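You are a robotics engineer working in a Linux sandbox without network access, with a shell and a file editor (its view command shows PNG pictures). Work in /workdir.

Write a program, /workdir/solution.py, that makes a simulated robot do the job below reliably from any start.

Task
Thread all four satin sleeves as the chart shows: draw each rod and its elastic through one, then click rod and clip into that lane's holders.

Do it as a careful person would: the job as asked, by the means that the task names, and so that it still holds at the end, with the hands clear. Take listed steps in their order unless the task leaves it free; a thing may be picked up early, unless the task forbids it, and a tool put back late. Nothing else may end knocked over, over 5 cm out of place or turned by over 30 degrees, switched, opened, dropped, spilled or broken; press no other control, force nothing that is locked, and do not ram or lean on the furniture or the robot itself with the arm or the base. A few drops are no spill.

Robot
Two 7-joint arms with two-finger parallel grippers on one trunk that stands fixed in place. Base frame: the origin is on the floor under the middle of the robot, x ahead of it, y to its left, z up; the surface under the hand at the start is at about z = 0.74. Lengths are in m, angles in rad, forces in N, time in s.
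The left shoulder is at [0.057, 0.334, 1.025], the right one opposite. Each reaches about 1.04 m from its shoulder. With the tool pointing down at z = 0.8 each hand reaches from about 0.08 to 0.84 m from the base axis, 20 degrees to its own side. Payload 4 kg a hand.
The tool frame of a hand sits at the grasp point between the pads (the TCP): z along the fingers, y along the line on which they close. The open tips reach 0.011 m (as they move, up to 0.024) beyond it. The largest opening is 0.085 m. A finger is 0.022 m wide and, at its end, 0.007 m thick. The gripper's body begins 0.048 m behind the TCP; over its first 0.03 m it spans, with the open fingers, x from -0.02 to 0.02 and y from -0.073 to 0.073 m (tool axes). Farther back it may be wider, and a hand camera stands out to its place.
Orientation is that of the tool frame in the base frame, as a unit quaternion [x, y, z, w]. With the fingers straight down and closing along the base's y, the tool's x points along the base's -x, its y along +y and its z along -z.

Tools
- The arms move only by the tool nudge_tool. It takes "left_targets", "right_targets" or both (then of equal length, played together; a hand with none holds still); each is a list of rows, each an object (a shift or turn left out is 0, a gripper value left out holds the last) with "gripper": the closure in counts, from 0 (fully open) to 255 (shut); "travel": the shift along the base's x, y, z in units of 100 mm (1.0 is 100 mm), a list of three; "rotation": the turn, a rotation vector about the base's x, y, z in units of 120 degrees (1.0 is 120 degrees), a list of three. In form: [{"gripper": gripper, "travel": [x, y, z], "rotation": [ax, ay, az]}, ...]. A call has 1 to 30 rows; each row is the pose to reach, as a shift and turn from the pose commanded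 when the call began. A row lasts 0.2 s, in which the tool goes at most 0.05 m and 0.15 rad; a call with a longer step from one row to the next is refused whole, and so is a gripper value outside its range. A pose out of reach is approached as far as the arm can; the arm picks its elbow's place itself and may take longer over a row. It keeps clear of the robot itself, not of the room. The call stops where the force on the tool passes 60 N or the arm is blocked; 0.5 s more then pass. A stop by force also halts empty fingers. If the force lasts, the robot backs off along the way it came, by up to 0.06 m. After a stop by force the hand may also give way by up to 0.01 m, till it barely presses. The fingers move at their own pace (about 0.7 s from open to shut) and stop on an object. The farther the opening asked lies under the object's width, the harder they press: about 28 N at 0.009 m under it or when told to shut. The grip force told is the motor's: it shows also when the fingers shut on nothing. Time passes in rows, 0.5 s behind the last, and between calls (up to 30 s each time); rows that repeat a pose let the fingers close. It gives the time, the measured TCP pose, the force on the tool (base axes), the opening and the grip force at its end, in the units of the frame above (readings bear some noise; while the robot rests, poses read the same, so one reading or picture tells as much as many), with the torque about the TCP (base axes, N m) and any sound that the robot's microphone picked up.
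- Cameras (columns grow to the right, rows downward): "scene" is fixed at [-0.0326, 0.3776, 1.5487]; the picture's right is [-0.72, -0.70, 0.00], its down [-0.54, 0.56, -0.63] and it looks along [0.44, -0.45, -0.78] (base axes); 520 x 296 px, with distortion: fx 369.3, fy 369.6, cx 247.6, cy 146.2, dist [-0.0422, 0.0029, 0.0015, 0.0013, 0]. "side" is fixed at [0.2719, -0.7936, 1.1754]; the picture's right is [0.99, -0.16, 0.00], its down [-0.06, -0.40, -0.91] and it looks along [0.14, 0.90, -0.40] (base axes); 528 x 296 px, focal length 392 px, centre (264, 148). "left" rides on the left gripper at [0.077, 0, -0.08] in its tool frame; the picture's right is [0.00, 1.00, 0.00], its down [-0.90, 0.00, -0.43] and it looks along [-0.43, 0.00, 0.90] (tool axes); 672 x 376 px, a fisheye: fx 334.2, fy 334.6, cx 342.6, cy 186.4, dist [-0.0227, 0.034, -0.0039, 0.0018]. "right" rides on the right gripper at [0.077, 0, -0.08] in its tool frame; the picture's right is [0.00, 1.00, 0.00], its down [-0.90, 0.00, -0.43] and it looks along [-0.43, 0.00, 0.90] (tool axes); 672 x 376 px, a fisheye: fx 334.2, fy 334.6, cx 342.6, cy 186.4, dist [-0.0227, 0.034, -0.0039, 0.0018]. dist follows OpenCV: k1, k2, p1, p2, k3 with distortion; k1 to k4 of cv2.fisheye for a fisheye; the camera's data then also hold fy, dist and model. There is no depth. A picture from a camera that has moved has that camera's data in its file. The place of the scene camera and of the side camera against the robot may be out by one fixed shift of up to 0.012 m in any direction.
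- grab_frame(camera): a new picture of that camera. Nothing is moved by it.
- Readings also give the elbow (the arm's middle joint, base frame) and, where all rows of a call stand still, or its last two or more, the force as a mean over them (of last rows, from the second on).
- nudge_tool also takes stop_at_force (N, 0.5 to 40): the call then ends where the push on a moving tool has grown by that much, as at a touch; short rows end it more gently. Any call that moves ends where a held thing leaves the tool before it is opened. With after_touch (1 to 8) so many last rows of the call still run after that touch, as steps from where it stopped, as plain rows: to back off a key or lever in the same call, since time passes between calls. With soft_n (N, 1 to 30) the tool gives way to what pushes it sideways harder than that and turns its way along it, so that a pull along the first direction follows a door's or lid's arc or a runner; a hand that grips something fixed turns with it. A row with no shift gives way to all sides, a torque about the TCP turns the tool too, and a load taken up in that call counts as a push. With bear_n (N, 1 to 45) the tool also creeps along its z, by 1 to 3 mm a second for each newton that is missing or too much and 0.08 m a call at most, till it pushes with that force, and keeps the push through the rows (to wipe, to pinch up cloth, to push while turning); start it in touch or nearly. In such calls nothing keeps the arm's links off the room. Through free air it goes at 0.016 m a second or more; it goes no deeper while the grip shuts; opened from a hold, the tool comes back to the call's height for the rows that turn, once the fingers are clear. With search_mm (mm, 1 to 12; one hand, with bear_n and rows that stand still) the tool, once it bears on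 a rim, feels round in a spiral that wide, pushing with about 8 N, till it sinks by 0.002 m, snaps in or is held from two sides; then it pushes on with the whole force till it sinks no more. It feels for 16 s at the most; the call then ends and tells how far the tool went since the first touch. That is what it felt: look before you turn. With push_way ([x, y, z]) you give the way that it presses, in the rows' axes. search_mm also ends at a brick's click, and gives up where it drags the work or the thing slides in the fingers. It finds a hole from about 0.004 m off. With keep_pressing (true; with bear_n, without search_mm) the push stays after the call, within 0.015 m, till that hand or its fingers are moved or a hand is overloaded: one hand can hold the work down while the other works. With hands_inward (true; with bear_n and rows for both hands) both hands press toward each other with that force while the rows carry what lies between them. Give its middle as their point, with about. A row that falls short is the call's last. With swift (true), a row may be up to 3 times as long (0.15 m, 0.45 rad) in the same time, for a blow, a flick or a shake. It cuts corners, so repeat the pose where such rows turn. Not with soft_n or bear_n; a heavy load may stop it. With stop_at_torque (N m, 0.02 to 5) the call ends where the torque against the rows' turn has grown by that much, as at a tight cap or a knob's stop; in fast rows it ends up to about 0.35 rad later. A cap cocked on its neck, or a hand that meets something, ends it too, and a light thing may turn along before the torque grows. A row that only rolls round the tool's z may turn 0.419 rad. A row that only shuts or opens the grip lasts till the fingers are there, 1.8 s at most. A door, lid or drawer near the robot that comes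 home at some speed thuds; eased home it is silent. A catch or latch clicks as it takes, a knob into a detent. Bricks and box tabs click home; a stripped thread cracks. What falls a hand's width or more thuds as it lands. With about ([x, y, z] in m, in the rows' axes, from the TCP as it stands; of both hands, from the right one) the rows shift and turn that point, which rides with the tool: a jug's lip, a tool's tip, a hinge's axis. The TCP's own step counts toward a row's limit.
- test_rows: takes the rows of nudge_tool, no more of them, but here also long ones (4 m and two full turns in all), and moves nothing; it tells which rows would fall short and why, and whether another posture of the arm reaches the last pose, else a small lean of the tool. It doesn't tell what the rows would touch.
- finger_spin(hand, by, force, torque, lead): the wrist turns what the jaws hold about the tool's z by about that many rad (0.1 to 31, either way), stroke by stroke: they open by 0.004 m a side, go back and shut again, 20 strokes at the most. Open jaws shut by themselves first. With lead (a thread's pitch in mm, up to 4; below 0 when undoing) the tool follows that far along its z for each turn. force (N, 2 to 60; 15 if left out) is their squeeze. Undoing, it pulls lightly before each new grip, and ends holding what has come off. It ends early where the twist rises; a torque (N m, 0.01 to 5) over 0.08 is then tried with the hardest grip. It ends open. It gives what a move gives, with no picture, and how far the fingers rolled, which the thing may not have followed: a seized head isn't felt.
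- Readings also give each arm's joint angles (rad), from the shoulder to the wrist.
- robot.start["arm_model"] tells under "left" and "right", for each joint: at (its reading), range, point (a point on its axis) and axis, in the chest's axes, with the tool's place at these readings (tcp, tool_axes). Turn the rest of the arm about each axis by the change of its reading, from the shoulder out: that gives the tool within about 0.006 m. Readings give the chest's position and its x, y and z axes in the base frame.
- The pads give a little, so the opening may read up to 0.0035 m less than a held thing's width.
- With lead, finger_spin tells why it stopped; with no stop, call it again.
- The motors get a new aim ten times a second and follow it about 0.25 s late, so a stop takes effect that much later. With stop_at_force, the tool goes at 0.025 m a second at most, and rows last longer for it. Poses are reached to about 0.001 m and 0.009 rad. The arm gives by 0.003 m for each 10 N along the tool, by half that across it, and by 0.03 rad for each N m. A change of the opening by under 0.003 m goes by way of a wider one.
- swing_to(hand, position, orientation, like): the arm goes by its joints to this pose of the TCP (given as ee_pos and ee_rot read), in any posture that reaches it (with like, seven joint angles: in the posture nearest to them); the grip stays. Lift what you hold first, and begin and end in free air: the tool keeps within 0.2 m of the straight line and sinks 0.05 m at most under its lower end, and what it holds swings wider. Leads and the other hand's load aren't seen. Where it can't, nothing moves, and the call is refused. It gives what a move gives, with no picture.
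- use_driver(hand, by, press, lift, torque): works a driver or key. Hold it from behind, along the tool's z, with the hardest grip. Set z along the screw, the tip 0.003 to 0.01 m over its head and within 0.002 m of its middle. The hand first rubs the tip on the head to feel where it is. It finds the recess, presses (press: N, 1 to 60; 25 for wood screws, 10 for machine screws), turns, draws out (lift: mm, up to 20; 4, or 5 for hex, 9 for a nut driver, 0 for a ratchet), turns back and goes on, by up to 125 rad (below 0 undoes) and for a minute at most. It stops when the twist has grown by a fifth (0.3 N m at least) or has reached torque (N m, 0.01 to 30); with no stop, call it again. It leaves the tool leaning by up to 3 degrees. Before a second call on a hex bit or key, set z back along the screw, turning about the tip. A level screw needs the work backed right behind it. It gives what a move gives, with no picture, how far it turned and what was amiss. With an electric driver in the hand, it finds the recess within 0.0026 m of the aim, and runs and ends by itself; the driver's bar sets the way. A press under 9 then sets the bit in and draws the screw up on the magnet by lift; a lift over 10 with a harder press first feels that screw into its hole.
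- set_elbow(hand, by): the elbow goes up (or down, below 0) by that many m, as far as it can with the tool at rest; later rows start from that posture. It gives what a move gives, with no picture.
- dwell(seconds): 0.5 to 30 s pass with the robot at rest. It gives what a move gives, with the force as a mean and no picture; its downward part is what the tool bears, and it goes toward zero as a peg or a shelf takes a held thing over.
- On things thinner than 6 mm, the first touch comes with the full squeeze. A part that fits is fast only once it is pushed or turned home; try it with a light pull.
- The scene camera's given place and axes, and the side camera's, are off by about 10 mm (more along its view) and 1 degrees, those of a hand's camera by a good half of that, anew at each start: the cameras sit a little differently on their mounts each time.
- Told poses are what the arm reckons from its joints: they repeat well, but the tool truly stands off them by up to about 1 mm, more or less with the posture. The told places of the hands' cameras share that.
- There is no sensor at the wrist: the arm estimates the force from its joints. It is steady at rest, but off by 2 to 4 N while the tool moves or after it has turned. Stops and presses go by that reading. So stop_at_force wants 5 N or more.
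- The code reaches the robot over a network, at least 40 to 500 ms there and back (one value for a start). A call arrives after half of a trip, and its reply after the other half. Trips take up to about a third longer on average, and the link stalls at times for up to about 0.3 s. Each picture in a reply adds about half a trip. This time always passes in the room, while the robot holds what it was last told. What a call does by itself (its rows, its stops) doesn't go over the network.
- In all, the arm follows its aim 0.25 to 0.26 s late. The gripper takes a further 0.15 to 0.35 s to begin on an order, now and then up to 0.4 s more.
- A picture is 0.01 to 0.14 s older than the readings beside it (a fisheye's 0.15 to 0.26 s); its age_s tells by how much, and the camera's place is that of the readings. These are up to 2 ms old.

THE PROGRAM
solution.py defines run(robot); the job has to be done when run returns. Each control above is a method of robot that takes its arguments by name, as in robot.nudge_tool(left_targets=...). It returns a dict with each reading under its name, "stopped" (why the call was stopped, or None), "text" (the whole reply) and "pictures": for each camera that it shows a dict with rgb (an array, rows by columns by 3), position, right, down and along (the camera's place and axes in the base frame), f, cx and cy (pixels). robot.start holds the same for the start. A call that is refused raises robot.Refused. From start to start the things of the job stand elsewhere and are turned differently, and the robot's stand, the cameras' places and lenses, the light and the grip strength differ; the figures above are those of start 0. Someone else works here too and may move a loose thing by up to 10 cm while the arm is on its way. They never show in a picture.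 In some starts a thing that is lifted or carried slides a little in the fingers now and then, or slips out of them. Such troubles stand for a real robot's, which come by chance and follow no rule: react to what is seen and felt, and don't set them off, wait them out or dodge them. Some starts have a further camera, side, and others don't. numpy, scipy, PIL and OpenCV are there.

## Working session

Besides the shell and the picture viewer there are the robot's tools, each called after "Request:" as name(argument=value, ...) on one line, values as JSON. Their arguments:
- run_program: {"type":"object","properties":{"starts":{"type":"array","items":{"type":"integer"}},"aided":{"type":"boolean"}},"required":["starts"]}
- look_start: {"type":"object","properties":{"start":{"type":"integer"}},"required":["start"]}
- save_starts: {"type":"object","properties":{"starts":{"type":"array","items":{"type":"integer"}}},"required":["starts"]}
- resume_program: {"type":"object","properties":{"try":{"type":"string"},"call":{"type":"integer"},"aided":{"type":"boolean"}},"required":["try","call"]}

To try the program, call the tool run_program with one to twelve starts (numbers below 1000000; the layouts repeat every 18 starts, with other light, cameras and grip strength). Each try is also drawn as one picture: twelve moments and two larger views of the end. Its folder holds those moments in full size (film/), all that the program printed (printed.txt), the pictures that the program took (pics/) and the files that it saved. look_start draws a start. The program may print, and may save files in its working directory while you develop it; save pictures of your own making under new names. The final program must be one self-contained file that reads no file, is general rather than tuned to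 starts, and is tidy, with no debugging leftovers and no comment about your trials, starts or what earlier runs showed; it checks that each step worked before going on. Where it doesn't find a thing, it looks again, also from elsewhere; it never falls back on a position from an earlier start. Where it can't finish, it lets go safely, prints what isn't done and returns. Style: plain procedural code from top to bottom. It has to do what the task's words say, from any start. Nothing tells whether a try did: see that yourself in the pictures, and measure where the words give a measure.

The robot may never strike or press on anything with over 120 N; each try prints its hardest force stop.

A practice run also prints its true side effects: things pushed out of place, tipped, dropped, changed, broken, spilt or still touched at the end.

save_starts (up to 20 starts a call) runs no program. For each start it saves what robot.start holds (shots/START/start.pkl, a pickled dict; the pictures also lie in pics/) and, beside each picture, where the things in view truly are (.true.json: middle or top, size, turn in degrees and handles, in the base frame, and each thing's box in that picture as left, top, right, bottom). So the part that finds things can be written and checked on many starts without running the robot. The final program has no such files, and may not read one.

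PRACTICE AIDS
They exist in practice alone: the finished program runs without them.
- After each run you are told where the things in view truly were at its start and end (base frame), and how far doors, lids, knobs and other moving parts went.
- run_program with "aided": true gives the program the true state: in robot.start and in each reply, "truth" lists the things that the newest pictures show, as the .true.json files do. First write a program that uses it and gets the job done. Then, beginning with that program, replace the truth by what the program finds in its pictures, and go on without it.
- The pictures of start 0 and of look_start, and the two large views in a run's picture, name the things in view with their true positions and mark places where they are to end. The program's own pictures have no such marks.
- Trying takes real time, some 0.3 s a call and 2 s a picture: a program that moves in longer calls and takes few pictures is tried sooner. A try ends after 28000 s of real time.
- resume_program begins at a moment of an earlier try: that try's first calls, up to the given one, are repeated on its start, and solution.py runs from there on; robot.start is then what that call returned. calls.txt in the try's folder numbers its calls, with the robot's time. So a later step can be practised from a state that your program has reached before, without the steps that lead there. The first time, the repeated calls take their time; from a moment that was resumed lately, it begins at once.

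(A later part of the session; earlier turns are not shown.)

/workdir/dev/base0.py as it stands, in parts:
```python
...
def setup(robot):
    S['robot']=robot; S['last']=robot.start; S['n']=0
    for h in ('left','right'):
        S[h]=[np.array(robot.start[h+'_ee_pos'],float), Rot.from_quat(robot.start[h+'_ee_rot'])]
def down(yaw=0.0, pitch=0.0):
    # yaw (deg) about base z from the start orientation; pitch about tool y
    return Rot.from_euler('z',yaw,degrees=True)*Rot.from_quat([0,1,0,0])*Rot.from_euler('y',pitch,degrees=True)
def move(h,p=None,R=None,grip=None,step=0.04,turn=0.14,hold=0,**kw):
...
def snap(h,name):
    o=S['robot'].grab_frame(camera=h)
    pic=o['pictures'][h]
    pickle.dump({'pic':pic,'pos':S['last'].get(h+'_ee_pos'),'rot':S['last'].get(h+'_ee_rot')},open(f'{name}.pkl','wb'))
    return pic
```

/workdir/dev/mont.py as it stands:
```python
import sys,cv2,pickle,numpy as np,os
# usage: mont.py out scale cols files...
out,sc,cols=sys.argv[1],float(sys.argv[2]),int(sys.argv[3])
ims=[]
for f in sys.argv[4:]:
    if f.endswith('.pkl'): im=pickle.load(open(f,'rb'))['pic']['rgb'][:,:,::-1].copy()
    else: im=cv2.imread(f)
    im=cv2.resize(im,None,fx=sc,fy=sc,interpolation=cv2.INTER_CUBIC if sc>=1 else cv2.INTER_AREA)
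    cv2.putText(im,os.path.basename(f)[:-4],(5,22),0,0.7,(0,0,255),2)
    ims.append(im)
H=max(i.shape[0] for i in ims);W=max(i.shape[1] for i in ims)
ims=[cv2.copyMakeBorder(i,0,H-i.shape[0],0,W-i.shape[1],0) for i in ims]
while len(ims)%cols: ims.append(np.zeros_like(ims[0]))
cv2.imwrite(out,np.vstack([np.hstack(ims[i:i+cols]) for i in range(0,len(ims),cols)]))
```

View /workdir/v/a.png

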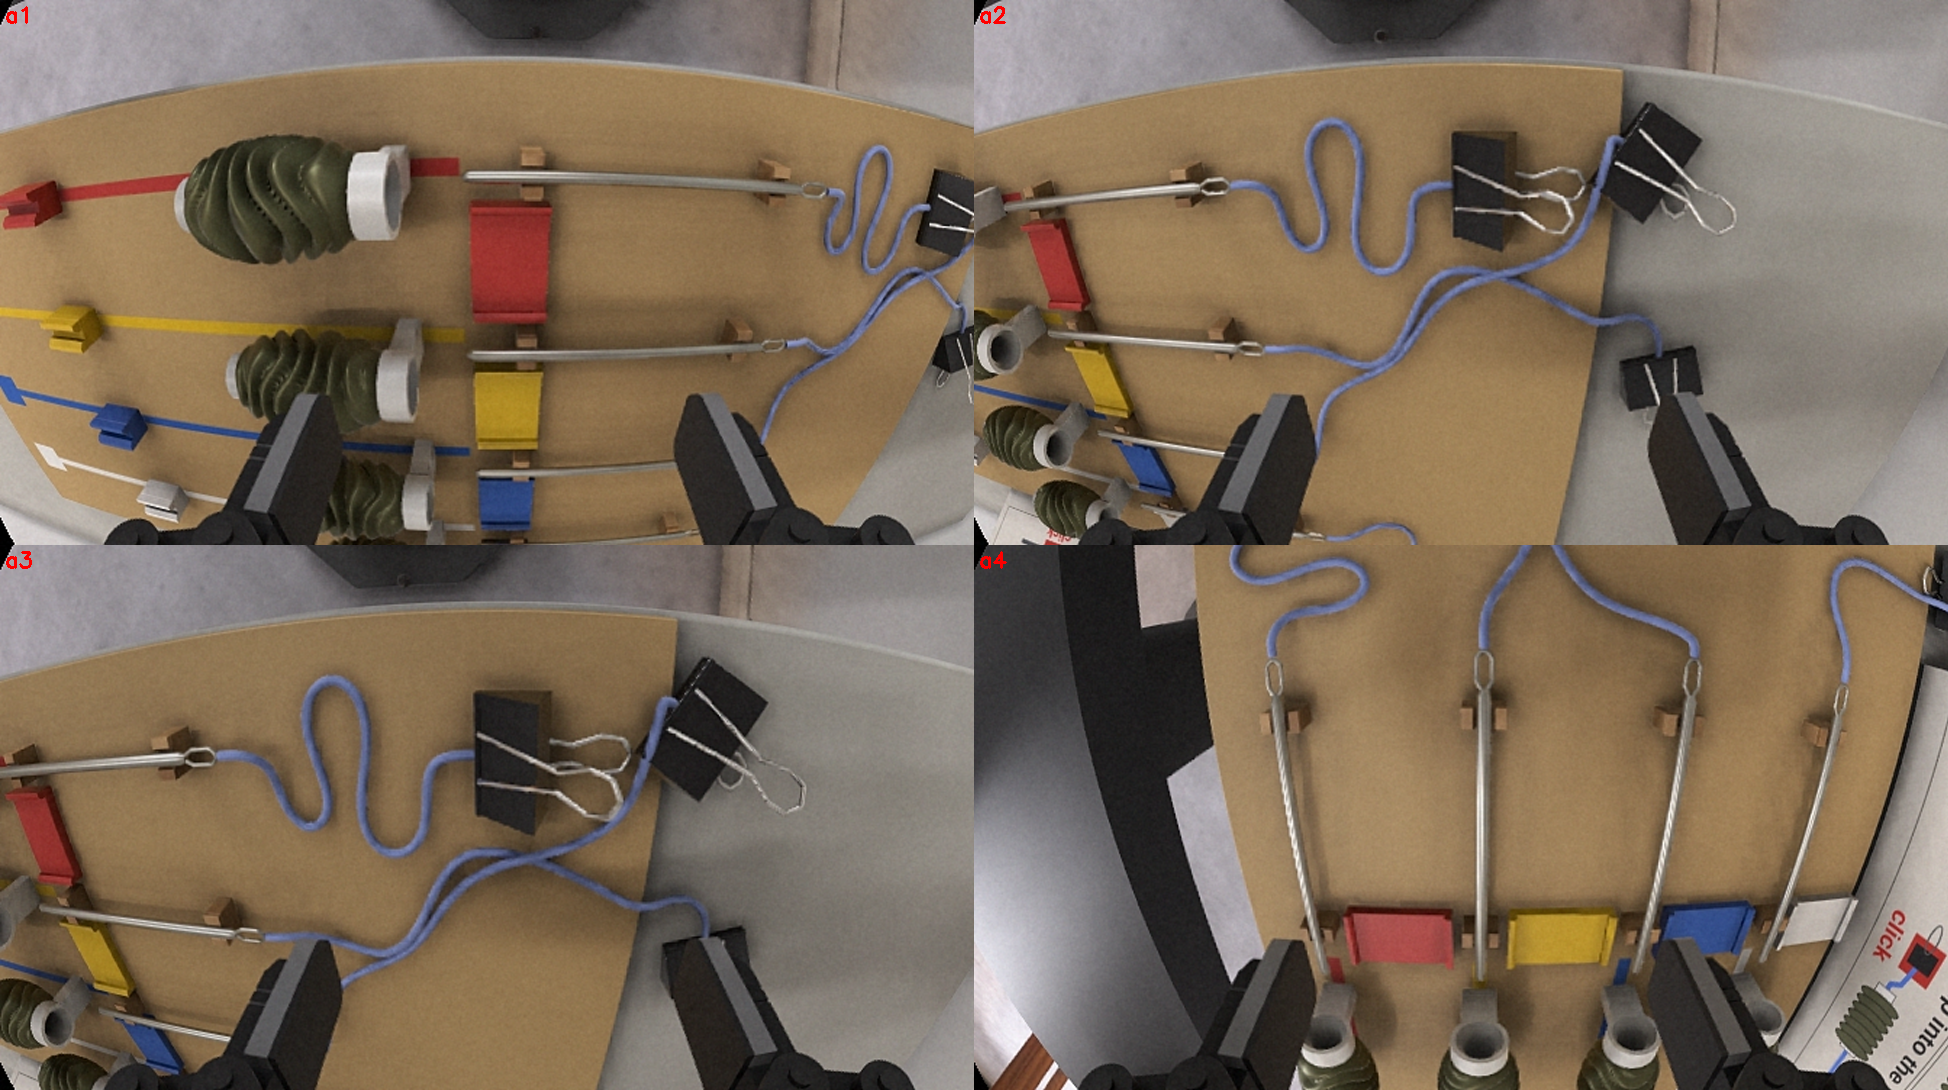

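View /workdir/v/b.png

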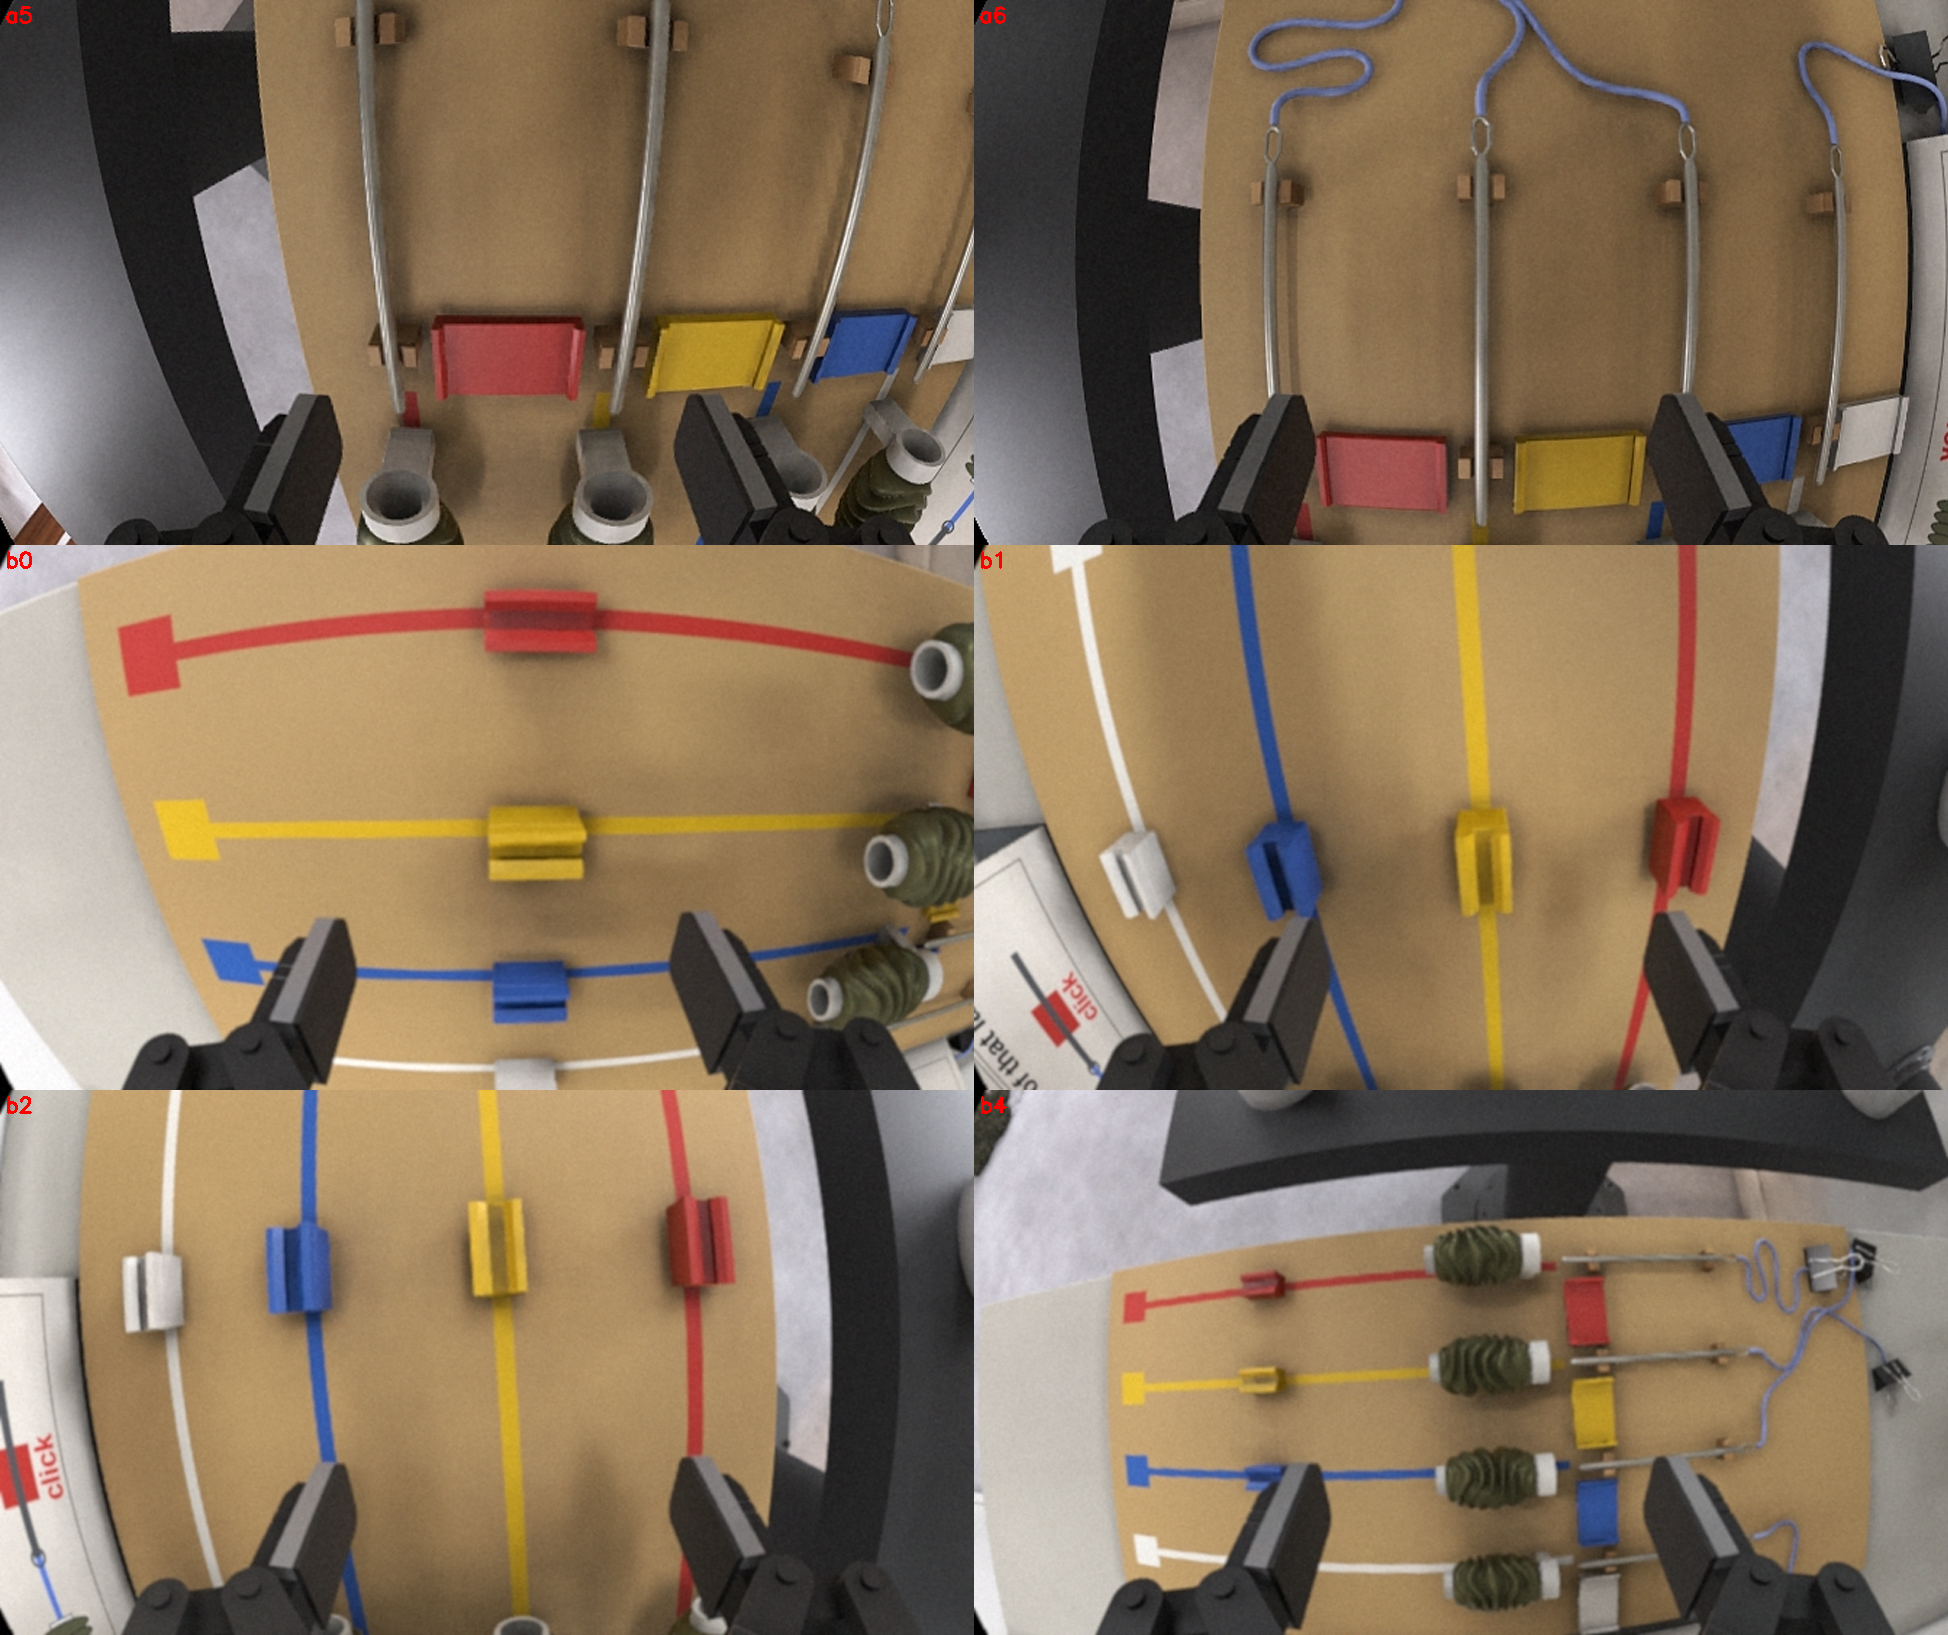

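View /workdir/runs/003_start0/film.png

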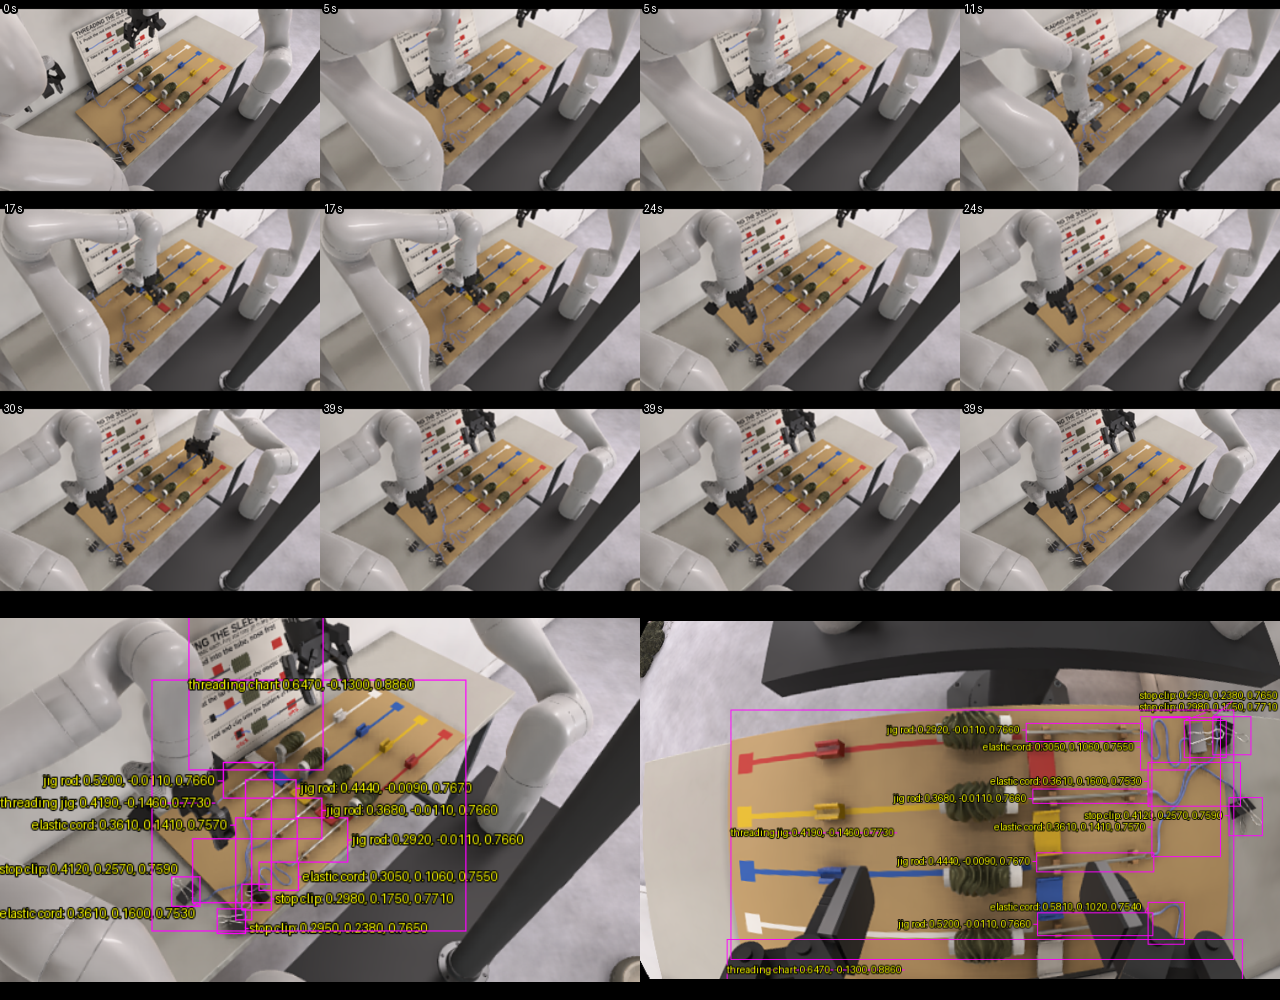

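```bash
cd /workdir; cat dev/base0.py > solution.py; cat >> solution.py <<'EOF'
def run(robot):
    setup(robot)
    move('right',[0.40,-0.40,1.0],down(0))
    move('left',[0.36,0.0,0.95],down(0))
    move('left',[0.40,-0.10,0.93],down(0,-40),hold=2); snap('left','c0')
    move('left',[0.40,-0.10,0.86],down(0,10),hold=2); snap('left','c1')
    move('left',[0.33,-0.10,0.86],down(0,-25),hold=2); snap('left','c2')
    move('left',[0.33,-0.0,0.86],down(-90,0),hold=2)
    move('left',[0.33,-0.02,0.81],down(-90,-35),hold=2); snap('left','c3')
    move('left',[0.33,-0.06,0.80],down(-90,-20),hold=2); snap('left','c4')
    move('left',[0.33,-0.06,0.86],down(-90,0),hold=2)
    move('left',[0.33,-0.13,0.84],down(-90,0),hold=2); snap('left','c5')
    move('left',[0.33,-0.13,0.90],down(-90,0),hold=2)
    move('left',[0.36,0.17,0.90],down(0,0),hold=2)
    move('left',[0.33,0.17,0.82],down(0,-30),hold=2); snap('left','c6')
    move('left',[0.36,0.17,0.82],down(0,0),hold=2); snap('left','c7')
    move('left',[0.41,0.25,0.80],down(0,0),hold=2); snap('left','c8')
    move('left',[0.41,0.25,0.85],down(0,0),hold=2)
    move('left',[0.41,0.27,0.85],down(-90,0),hold=2)
    move('left',[0.41,0.24,0.805],down(-90,-30),hold=2); snap('left','c9')
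    move('left',[0.41,0.27,0.95],down(-90,0),hold=2)
    move('right',[0.368,-0.33,0.85],down(0),hold=2)
    move('right',[0.368,-0.33,0.80],down(0,-20),hold=2); snap('right','d0')
    move('right',[0.368,-0.33,0.85],down(0),hold=2)
    move('right',[0.368,-0.33,0.85],down(-90),hold=2)
    move('right',[0.368,-0.36,0.795],down(-90,-25),hold=2); snap('right','d1')
    move('right',[0.368,-0.39,0.80],down(-90,0),hold=2); snap('right','d2')
    move('right',[0.368,-0.39,0.87],down(-90,0),hold=2)
    move('right',[0.368,-0.23,0.87],down(0,0),hold=2)
    move('right',[0.40,-0.19,0.85],down(0,0),hold=2); snap('right','d3')
    move('right',[0.35,-0.19,0.85],down(0,-25),hold=2); snap('right','d4')
EOF
```

```text
(no output)
```

Request:
run_program(starts=[0], aided=true)

```text
start 0: the program ran to its end; ended at 76 s after 44 calls; force stops 0; side effects: none; picture: runs/004_start0/film.png
truly, at the start (base frame, m): elastic cord middle [0.305, 0.106, 0.755]; stop clip middle [0.298, 0.175, 0.771], turned -90.0 degrees; jig rod middle [0.292, -0.011, 0.766], turned -90.0 degrees; elastic cord middle [0.361, 0.16, 0.753]; stop clip middle [0.412, 0.257, 0.759], turned -169.0 degrees; jig rod middle [0.368, -0.011, 0.766], turned -90.0 degrees; elastic cord middle [0.361, 0.141, 0.757]; stop clip middle [0.295, 0.238, 0.765], turned -129.0 degrees; jig rod middle [0.444, -0.009, 0.767], turned -90.0 degrees; elastic cord middle [0.581, 0.102, 0.754]; stop clip middle [0.605, 0.121, 0.766], turned -1.0 degrees; jig rod middle [0.52, -0.011, 0.766], turned -90.0 degrees; threading jig middle [0.419, -0.146, 0.773], turned -90.0 degrees; threading chart middle [0.647, -0.13, 0.886], turned -90.0 degrees
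truly, at the end (base frame, m): elastic cord middle [0.305, 0.106, 0.755]; stop clip middle [0.298, 0.175, 0.771], turned -90.0 degrees; jig rod middle [0.292, -0.011, 0.766], turned -90.0 degrees; elastic cord middle [0.361, 0.16, 0.753]; stop clip middle [0.412, 0.257, 0.759], turned -169.0 degrees; jig rod middle [0.368, -0.011, 0.766], turned -90.0 degrees; elastic cord middle [0.361, 0.141, 0.757]; stop clip middle [0.295, 0.238, 0.765], turned -129.0 degrees; jig rod middle [0.444, -0.009, 0.767], turned -90.0 degrees; elastic cord middle [0.581, 0.102, 0.754]; stop clip middle [0.605, 0.121, 0.766], turned -1.0 degrees; jig rod middle [0.52, -0.011, 0.766], turned -90.0 degrees; threading jig middle [0.419, -0.146, 0.773], turned -90.0 degrees; threading chart middle [0.647, -0.13, 0.886], turned -90.0 degrees
STOP stopped in row 11 (left hand): the arm was blocked; the commanded pose is now the measured one
STOP stopped in row 2 (left hand): the arm was blocked (upper arm on something outside); the commanded pose is now the measured one
STOP stopped in row 2 (left hand): the arm was blocked (forearm on something outside); the commanded pose is now the measured one
```

```bash
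cd /workdir; R=runs/004_start0; cat $R/calls.txt | tr '\n' ';'; python3 dev/mont.py v/a.png 1.45 2 $R/c{0,1,2,3,4,5}.pkl; python3 dev/mont.py v/b.png 1.45 2 $R/c{6,7,8,9}.pkl $R/d{0,1}.pkl; python3 dev/mont.py v/c.png 1.45 2 $R/d{2,3,4}.pkl
```

```text
1 3.1 s nudge_tool;2 6.5 s nudge_tool;3 8.6 s nudge_tool;4 8.9 s grab_frame;5 12.3 s nudge_tool;6 12.6 s grab_frame;7 14.9 s nudge_tool;8 15.1 s grab_frame;9 18.8 s nudge_tool;10 21.4 s nudge_tool;11 21.7 s grab_frame;12 23.9 s nudge_tool;13 24.1 s grab_frame;14 26.1 s nudge_tool;15 27.6 s nudge_tool;16 28.0 s grab_frame;17 29.9 s nudge_tool;18 33.5 s nudge_tool;19 36.1 s nudge_tool;20 36.3 s grab_frame;21 39.0 s nudge_tool;22 39.3 s grab_frame;23 41.2 s nudge_tool;24 41.4 s grab_frame;25 43.1 s nudge_tool;26 46.2 s nudge_tool;27 48.0 s nudge_tool;28 48.3 s grab_frame;29 50.4 s nudge_tool;30 52.6 s nudge_tool;31 54.4 s nudge_tool;32 54.7 s grab_frame;33 57.4 s nudge_tool;34 61.0 s nudge_tool;35 62.9 s nudge_tool;36 63.2 s grab_frame;37 65.4 s nudge_tool;38 65.7 s grab_frame;39 67.4 s nudge_tool;40 71.0 s nudge_tool;41 72.6 s nudge_tool;42 72.8 s grab_frame;43 75.0 s nudge_tool;44 75.3 s grab_frame;
```

View /workdir/runs/004_start0/film.png

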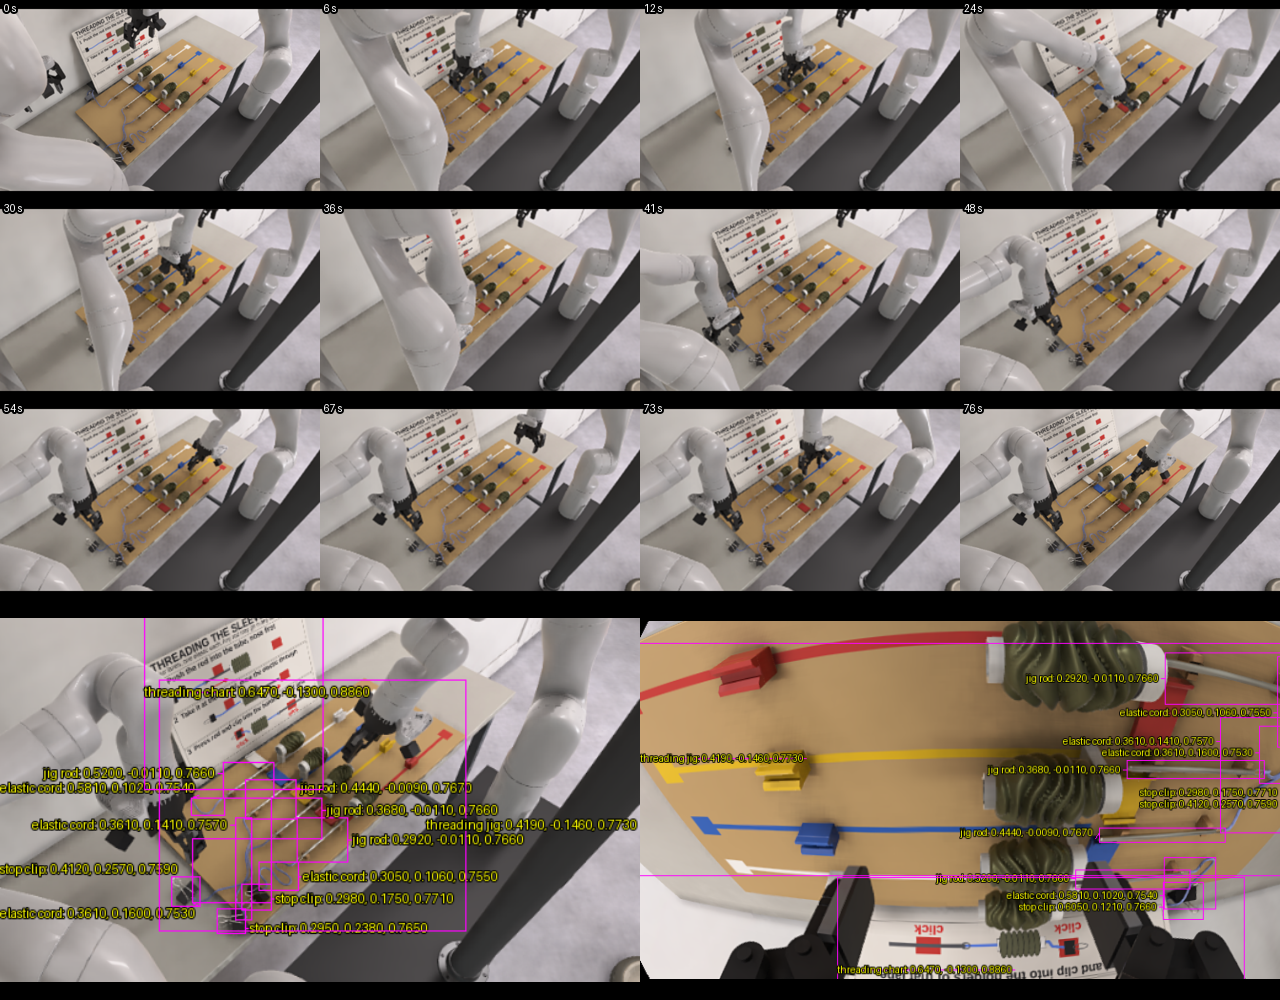

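View /workdir/v/a.png

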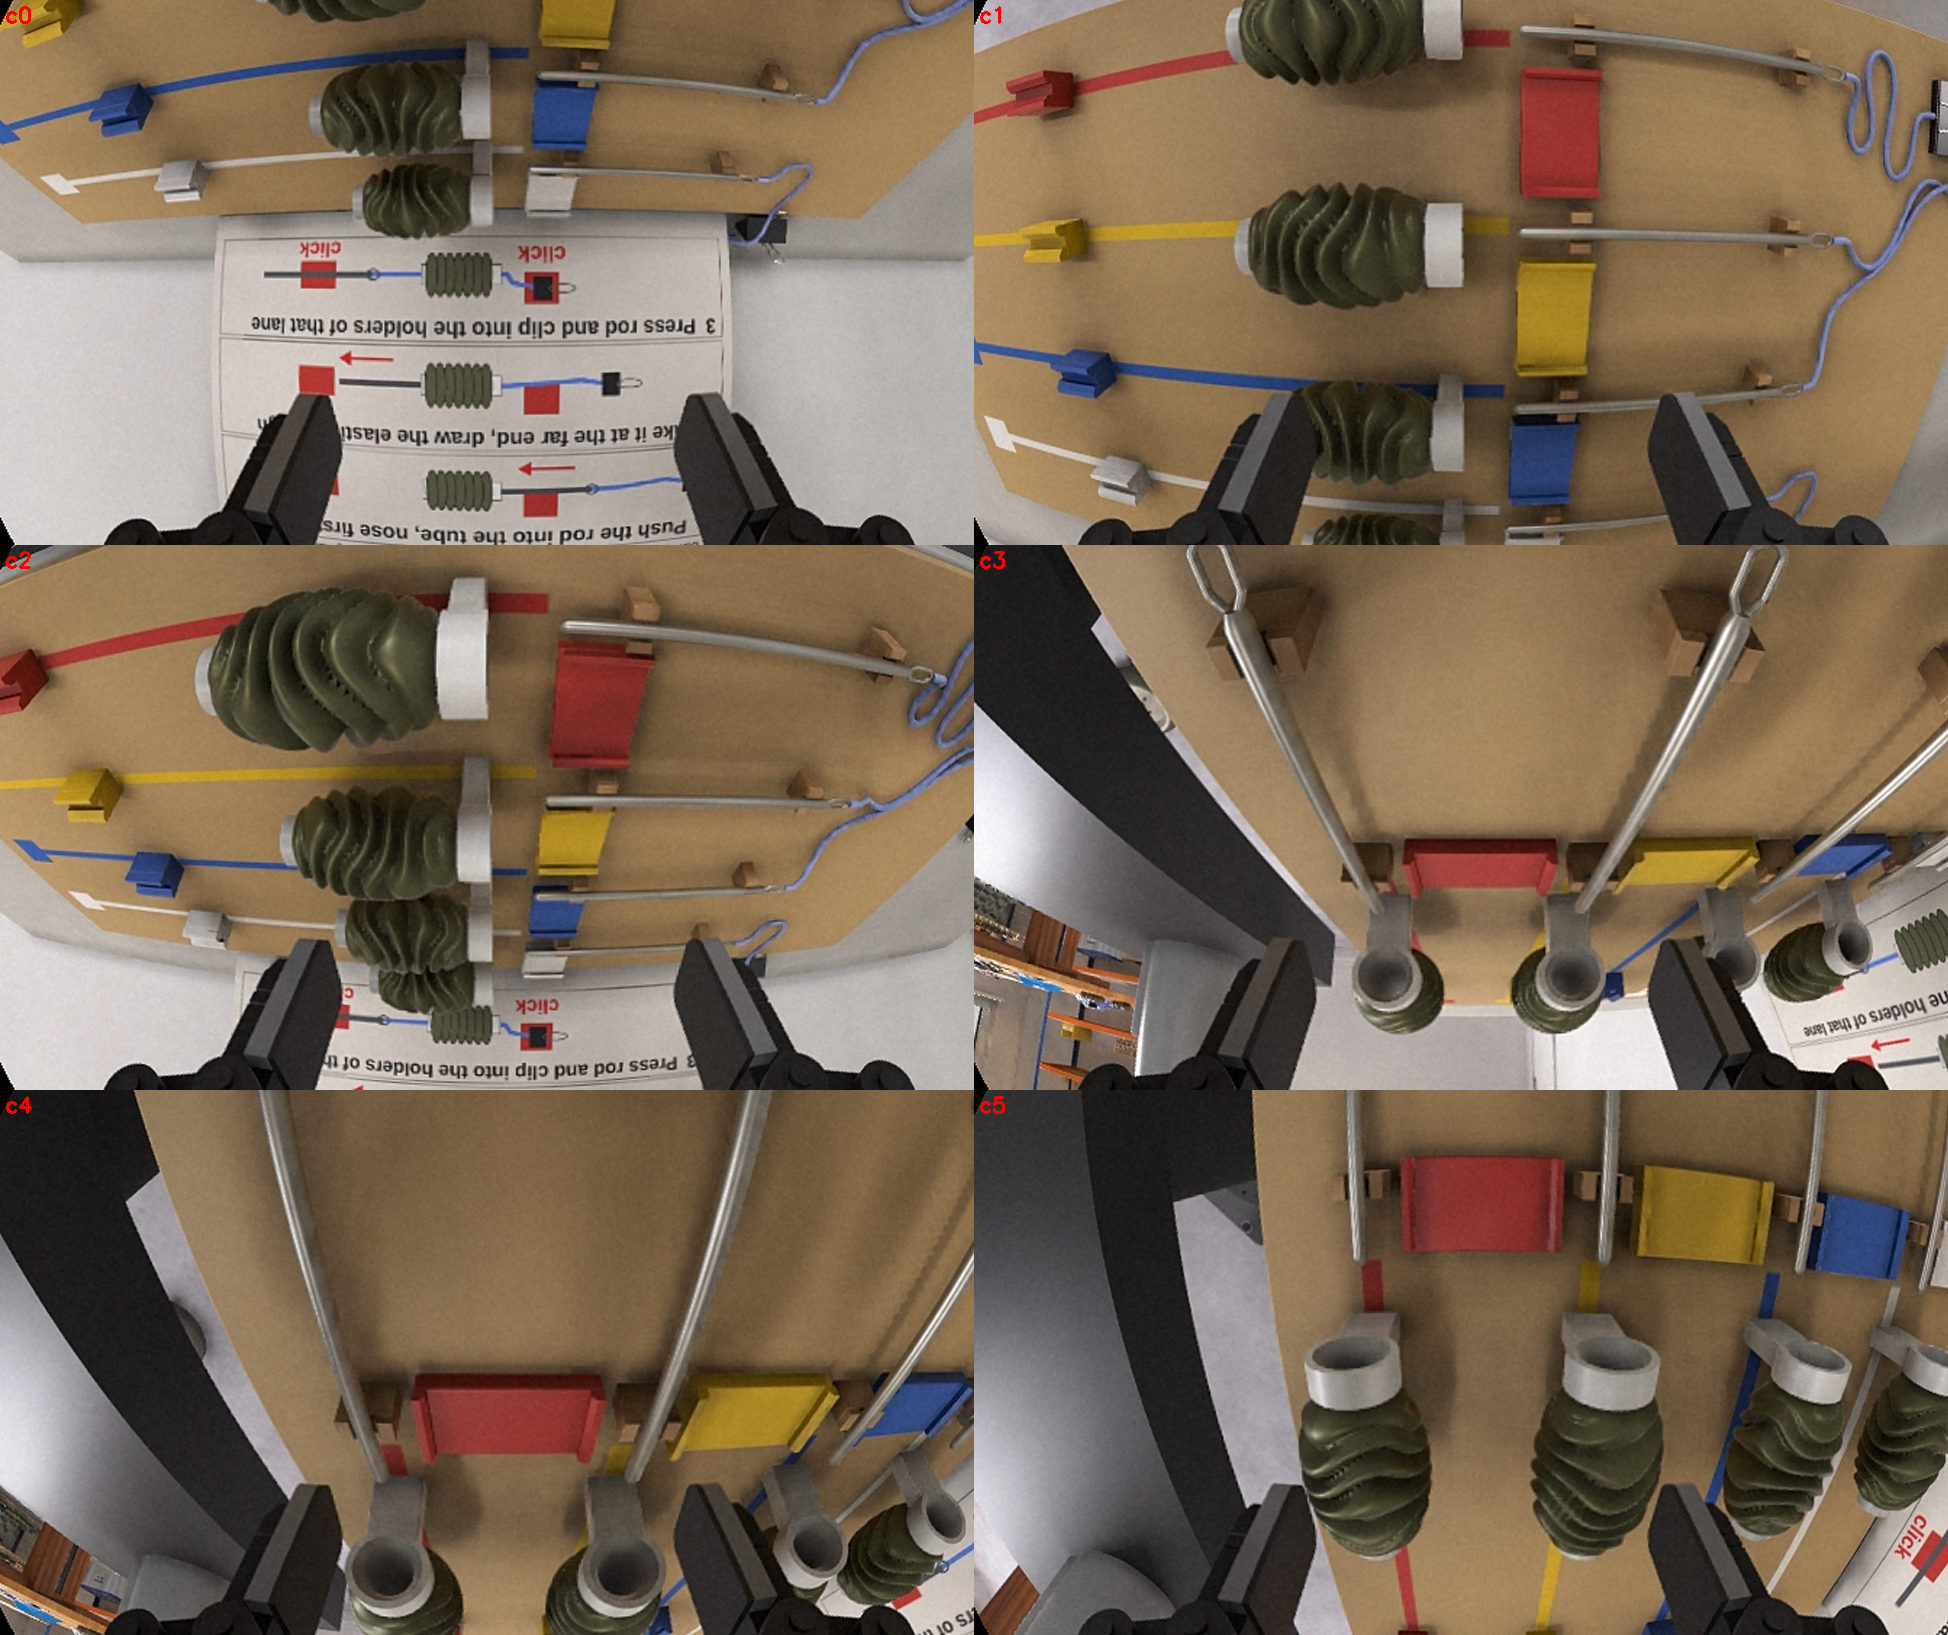

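View /workdir/v/b.png

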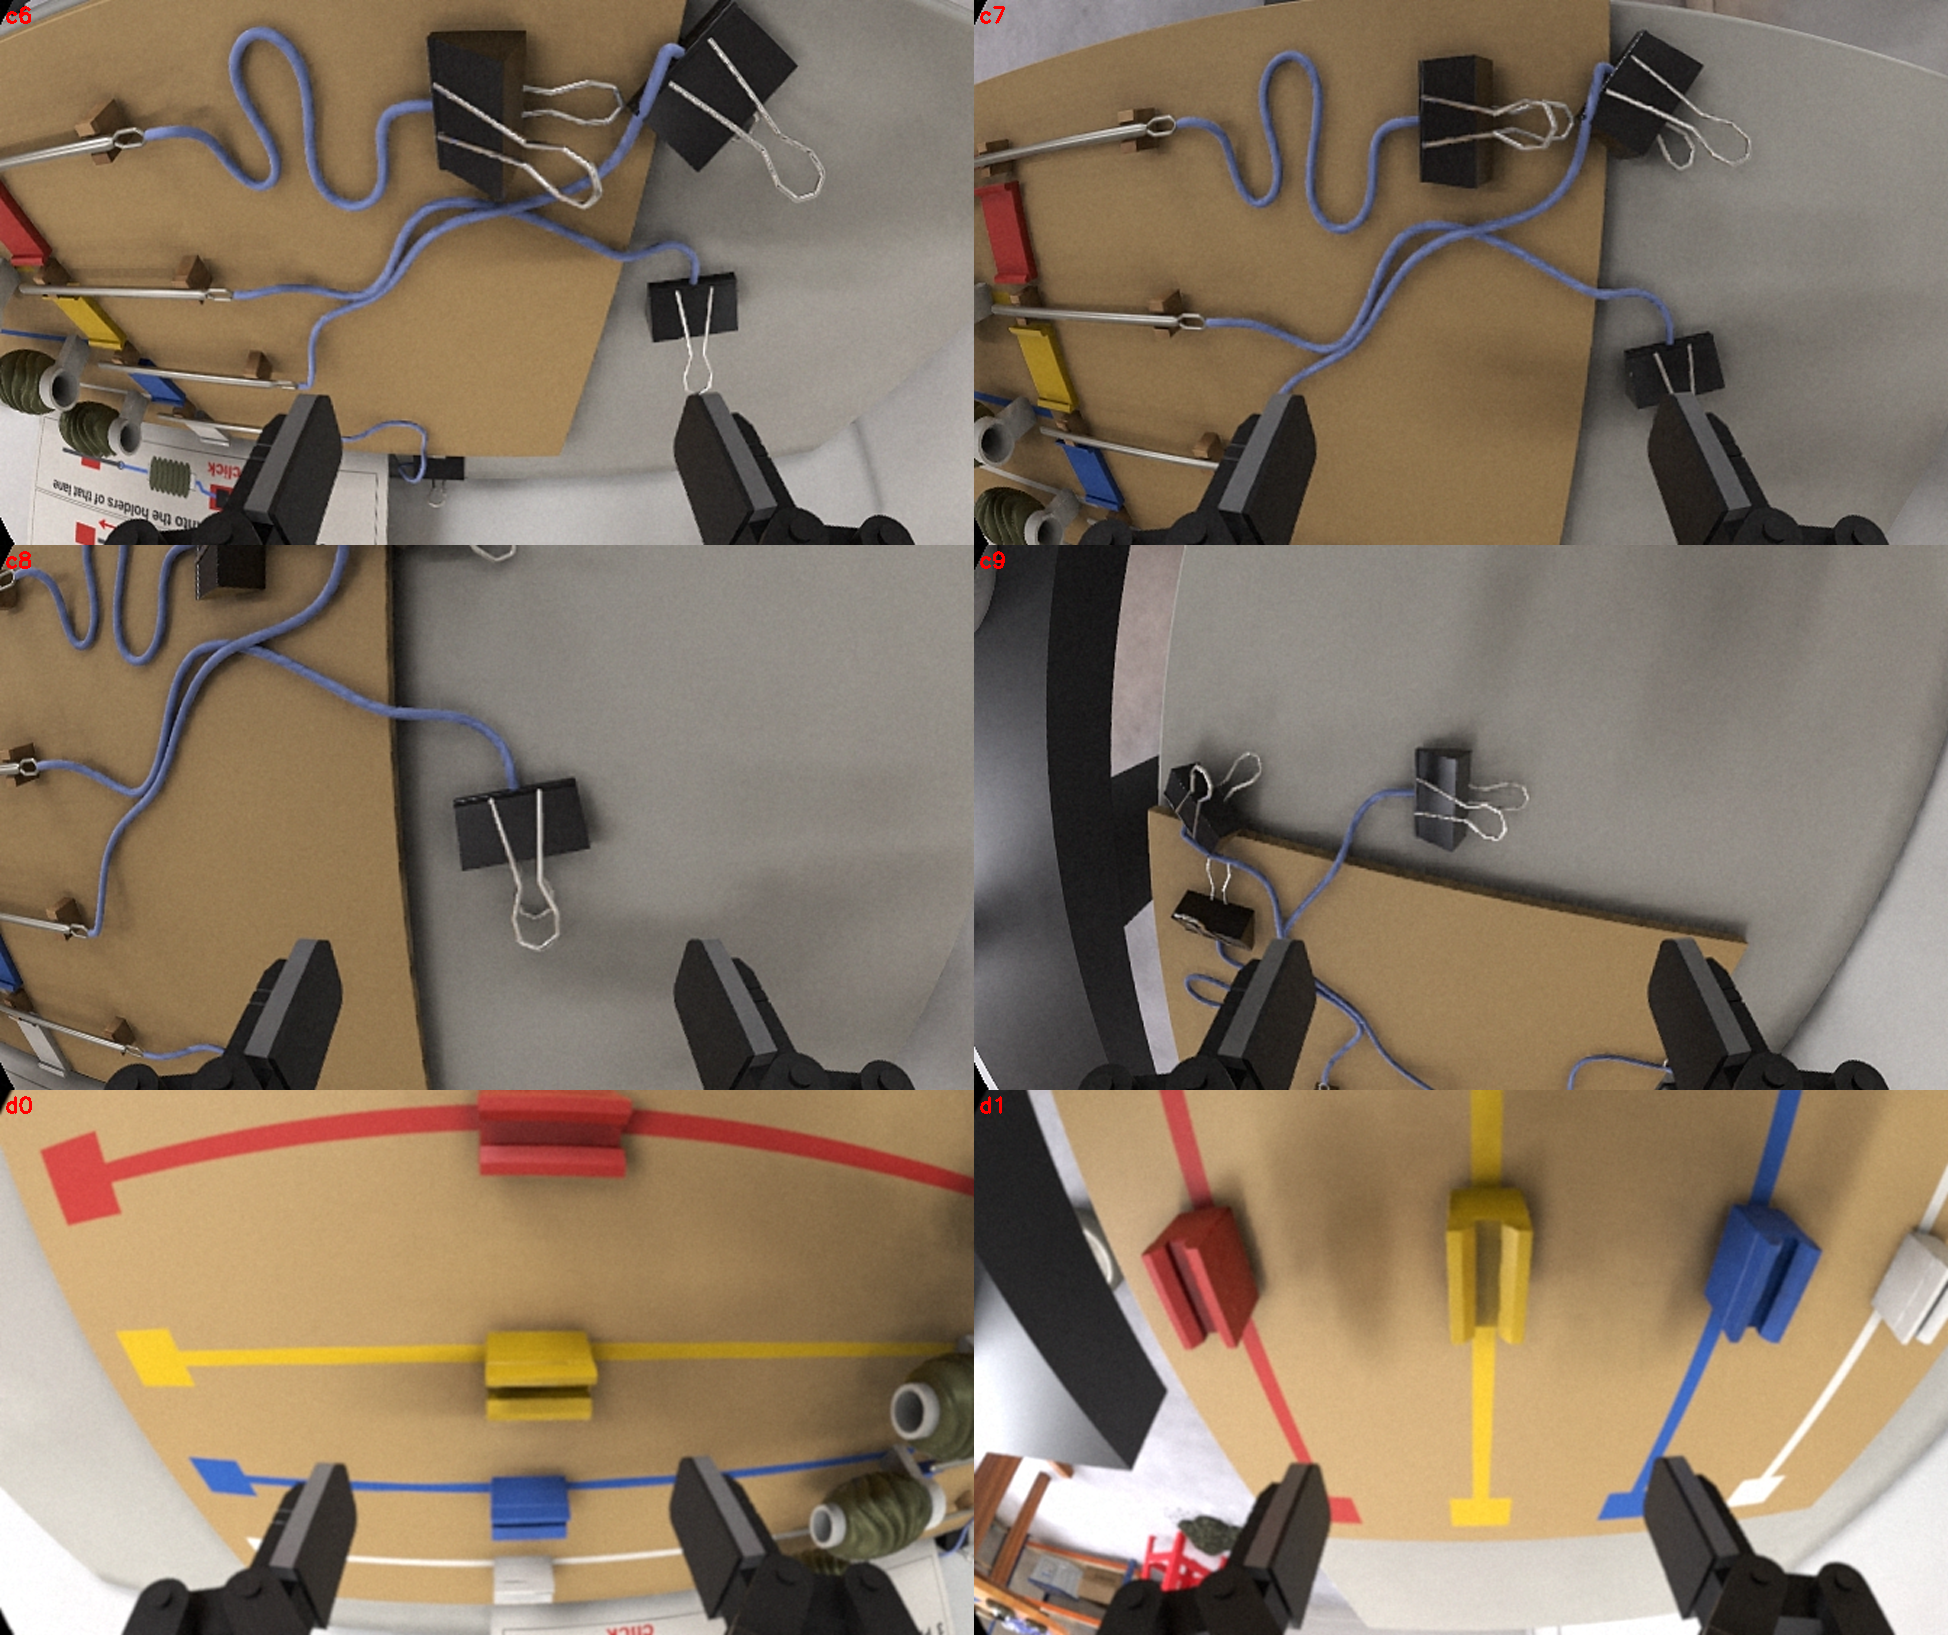

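```bash
cd /workdir; cat > dev/camlib.py <<'EOF'
import numpy as np, cv2, pickle
from scipy.spatial.transform import Rotation as Rot
def load(f): return pickle.load(open(f,'rb'))['pic']
def axes(pic):
    R=np.array([pic['right'],pic['down'],pic['along']],float).T
    u,_,vt=np.linalg.svd(R); return u@vt
def corrected(pic,c):
    R=axes(pic); return np.array(pic['position'])+R@c[:3], R@Rot.from_rotvec(c[3:6]).as_matrix()
def project(pic,P,c=np.zeros(6)):
    o,R=corrected(pic,c)
    q=(np.asarray(P,float)-o)@R
    r=np.hypot(q[...,0],q[...,1]); th=np.arctan2(r,q[...,2]); k=pic['dist']; t2=th*th
    d=th*(1+t2*(k[0]+t2*(k[1]+t2*(k[2]+t2*k[3]))))/np.maximum(r,1e-9)
    return np.stack([pic['f']*q[...,0]*d+pic['cx'],pic['fy']*q[...,1]*d+pic['cy']],-1)
def rays(pic,uv,c=np.zeros(6)):
    o,R=corrected(pic,c); uv=np.asarray(uv,float)
    x=(uv[...,0]-pic['cx'])/pic['f']; y=(uv[...,1]-pic['cy'])/pic['fy']; d=np.hypot(x,y); th=d.copy(); k=pic['dist']
    for _ in range(8):
        t2=th*th; th=d/(1+t2*(k[0]+t2*(k[1]+t2*(k[2]+t2*k[3]))))
    s=np.sin(th)/np.maximum(d,1e-9)
    return o,np.stack([x*s,y*s,np.cos(th)],-1)@R.T
def onplane(pic,uv,z,c=np.zeros(6)):
    o,d=rays(pic,uv,c); return o+d*((z-o[2])/d[...,2])[...,None]
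def rect(pic,xr,yr,z,res,c=np.zeros(6)):
    xs=np.arange(xr[0],xr[1],res); ys=np.arange(yr[0],yr[1],res)
    X,Y=np.meshgrid(xs,ys,indexing='ij')
    uv=project(pic,np.stack([X,Y,np.full_like(X,z)],-1),c).astype(np.float32)
    return cv2.remap(pic['rgb'],uv[...,0],uv[...,1],cv2.INTER_CUBIC)
def grid(im,xr,yr,res,step=0.01):
    im=im.copy()
    for x in np.arange(np.ceil(xr[0]/step)*step,xr[1],step):
        r=int(round((x-xr[0])/res)); im[r:r+1,::6]=(0,255,255); cv2.putText(im,f'{x:.2f}',(0,r),0,0.35,(0,0,0),1)
    for i,y in enumerate(np.arange(np.ceil(yr[0]/step)*step,yr[1],step)):
        r=int(round((y-yr[0])/res)); im[::6,r:r+1]=(0,255,255)
        if i%2==0: cv2.putText(im,f'{y:.2f}',(r,12),0,0.35,(0,0,0),1)
    return im
def save(f,im): cv2.imwrite(f,im[:,:,::-1])
EOF
cat > /tmp/t.py <<'EOF'
import sys; sys.path.insert(0,'dev')
from camlib import *
xr=(0.24,0.42); res=0.0004
a=rect(load('runs/003_start0/b0.pkl'),xr,(-0.53,0.23),0.752,res)
b=rect(load('runs/003_start0/a1.pkl'),xr,(-0.53,0.23),0.752,res)
c=rect(load('runs/003_start0/b4.pkl'),xr,(-0.53,0.23),0.752,res)
save('v/a.png',np.vstack([grid(i,xr,(-0.53,0.23),res) for i in (a,b,c)]))
EOF
python3 /tmp/t.py
```

```text
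(no output)
```

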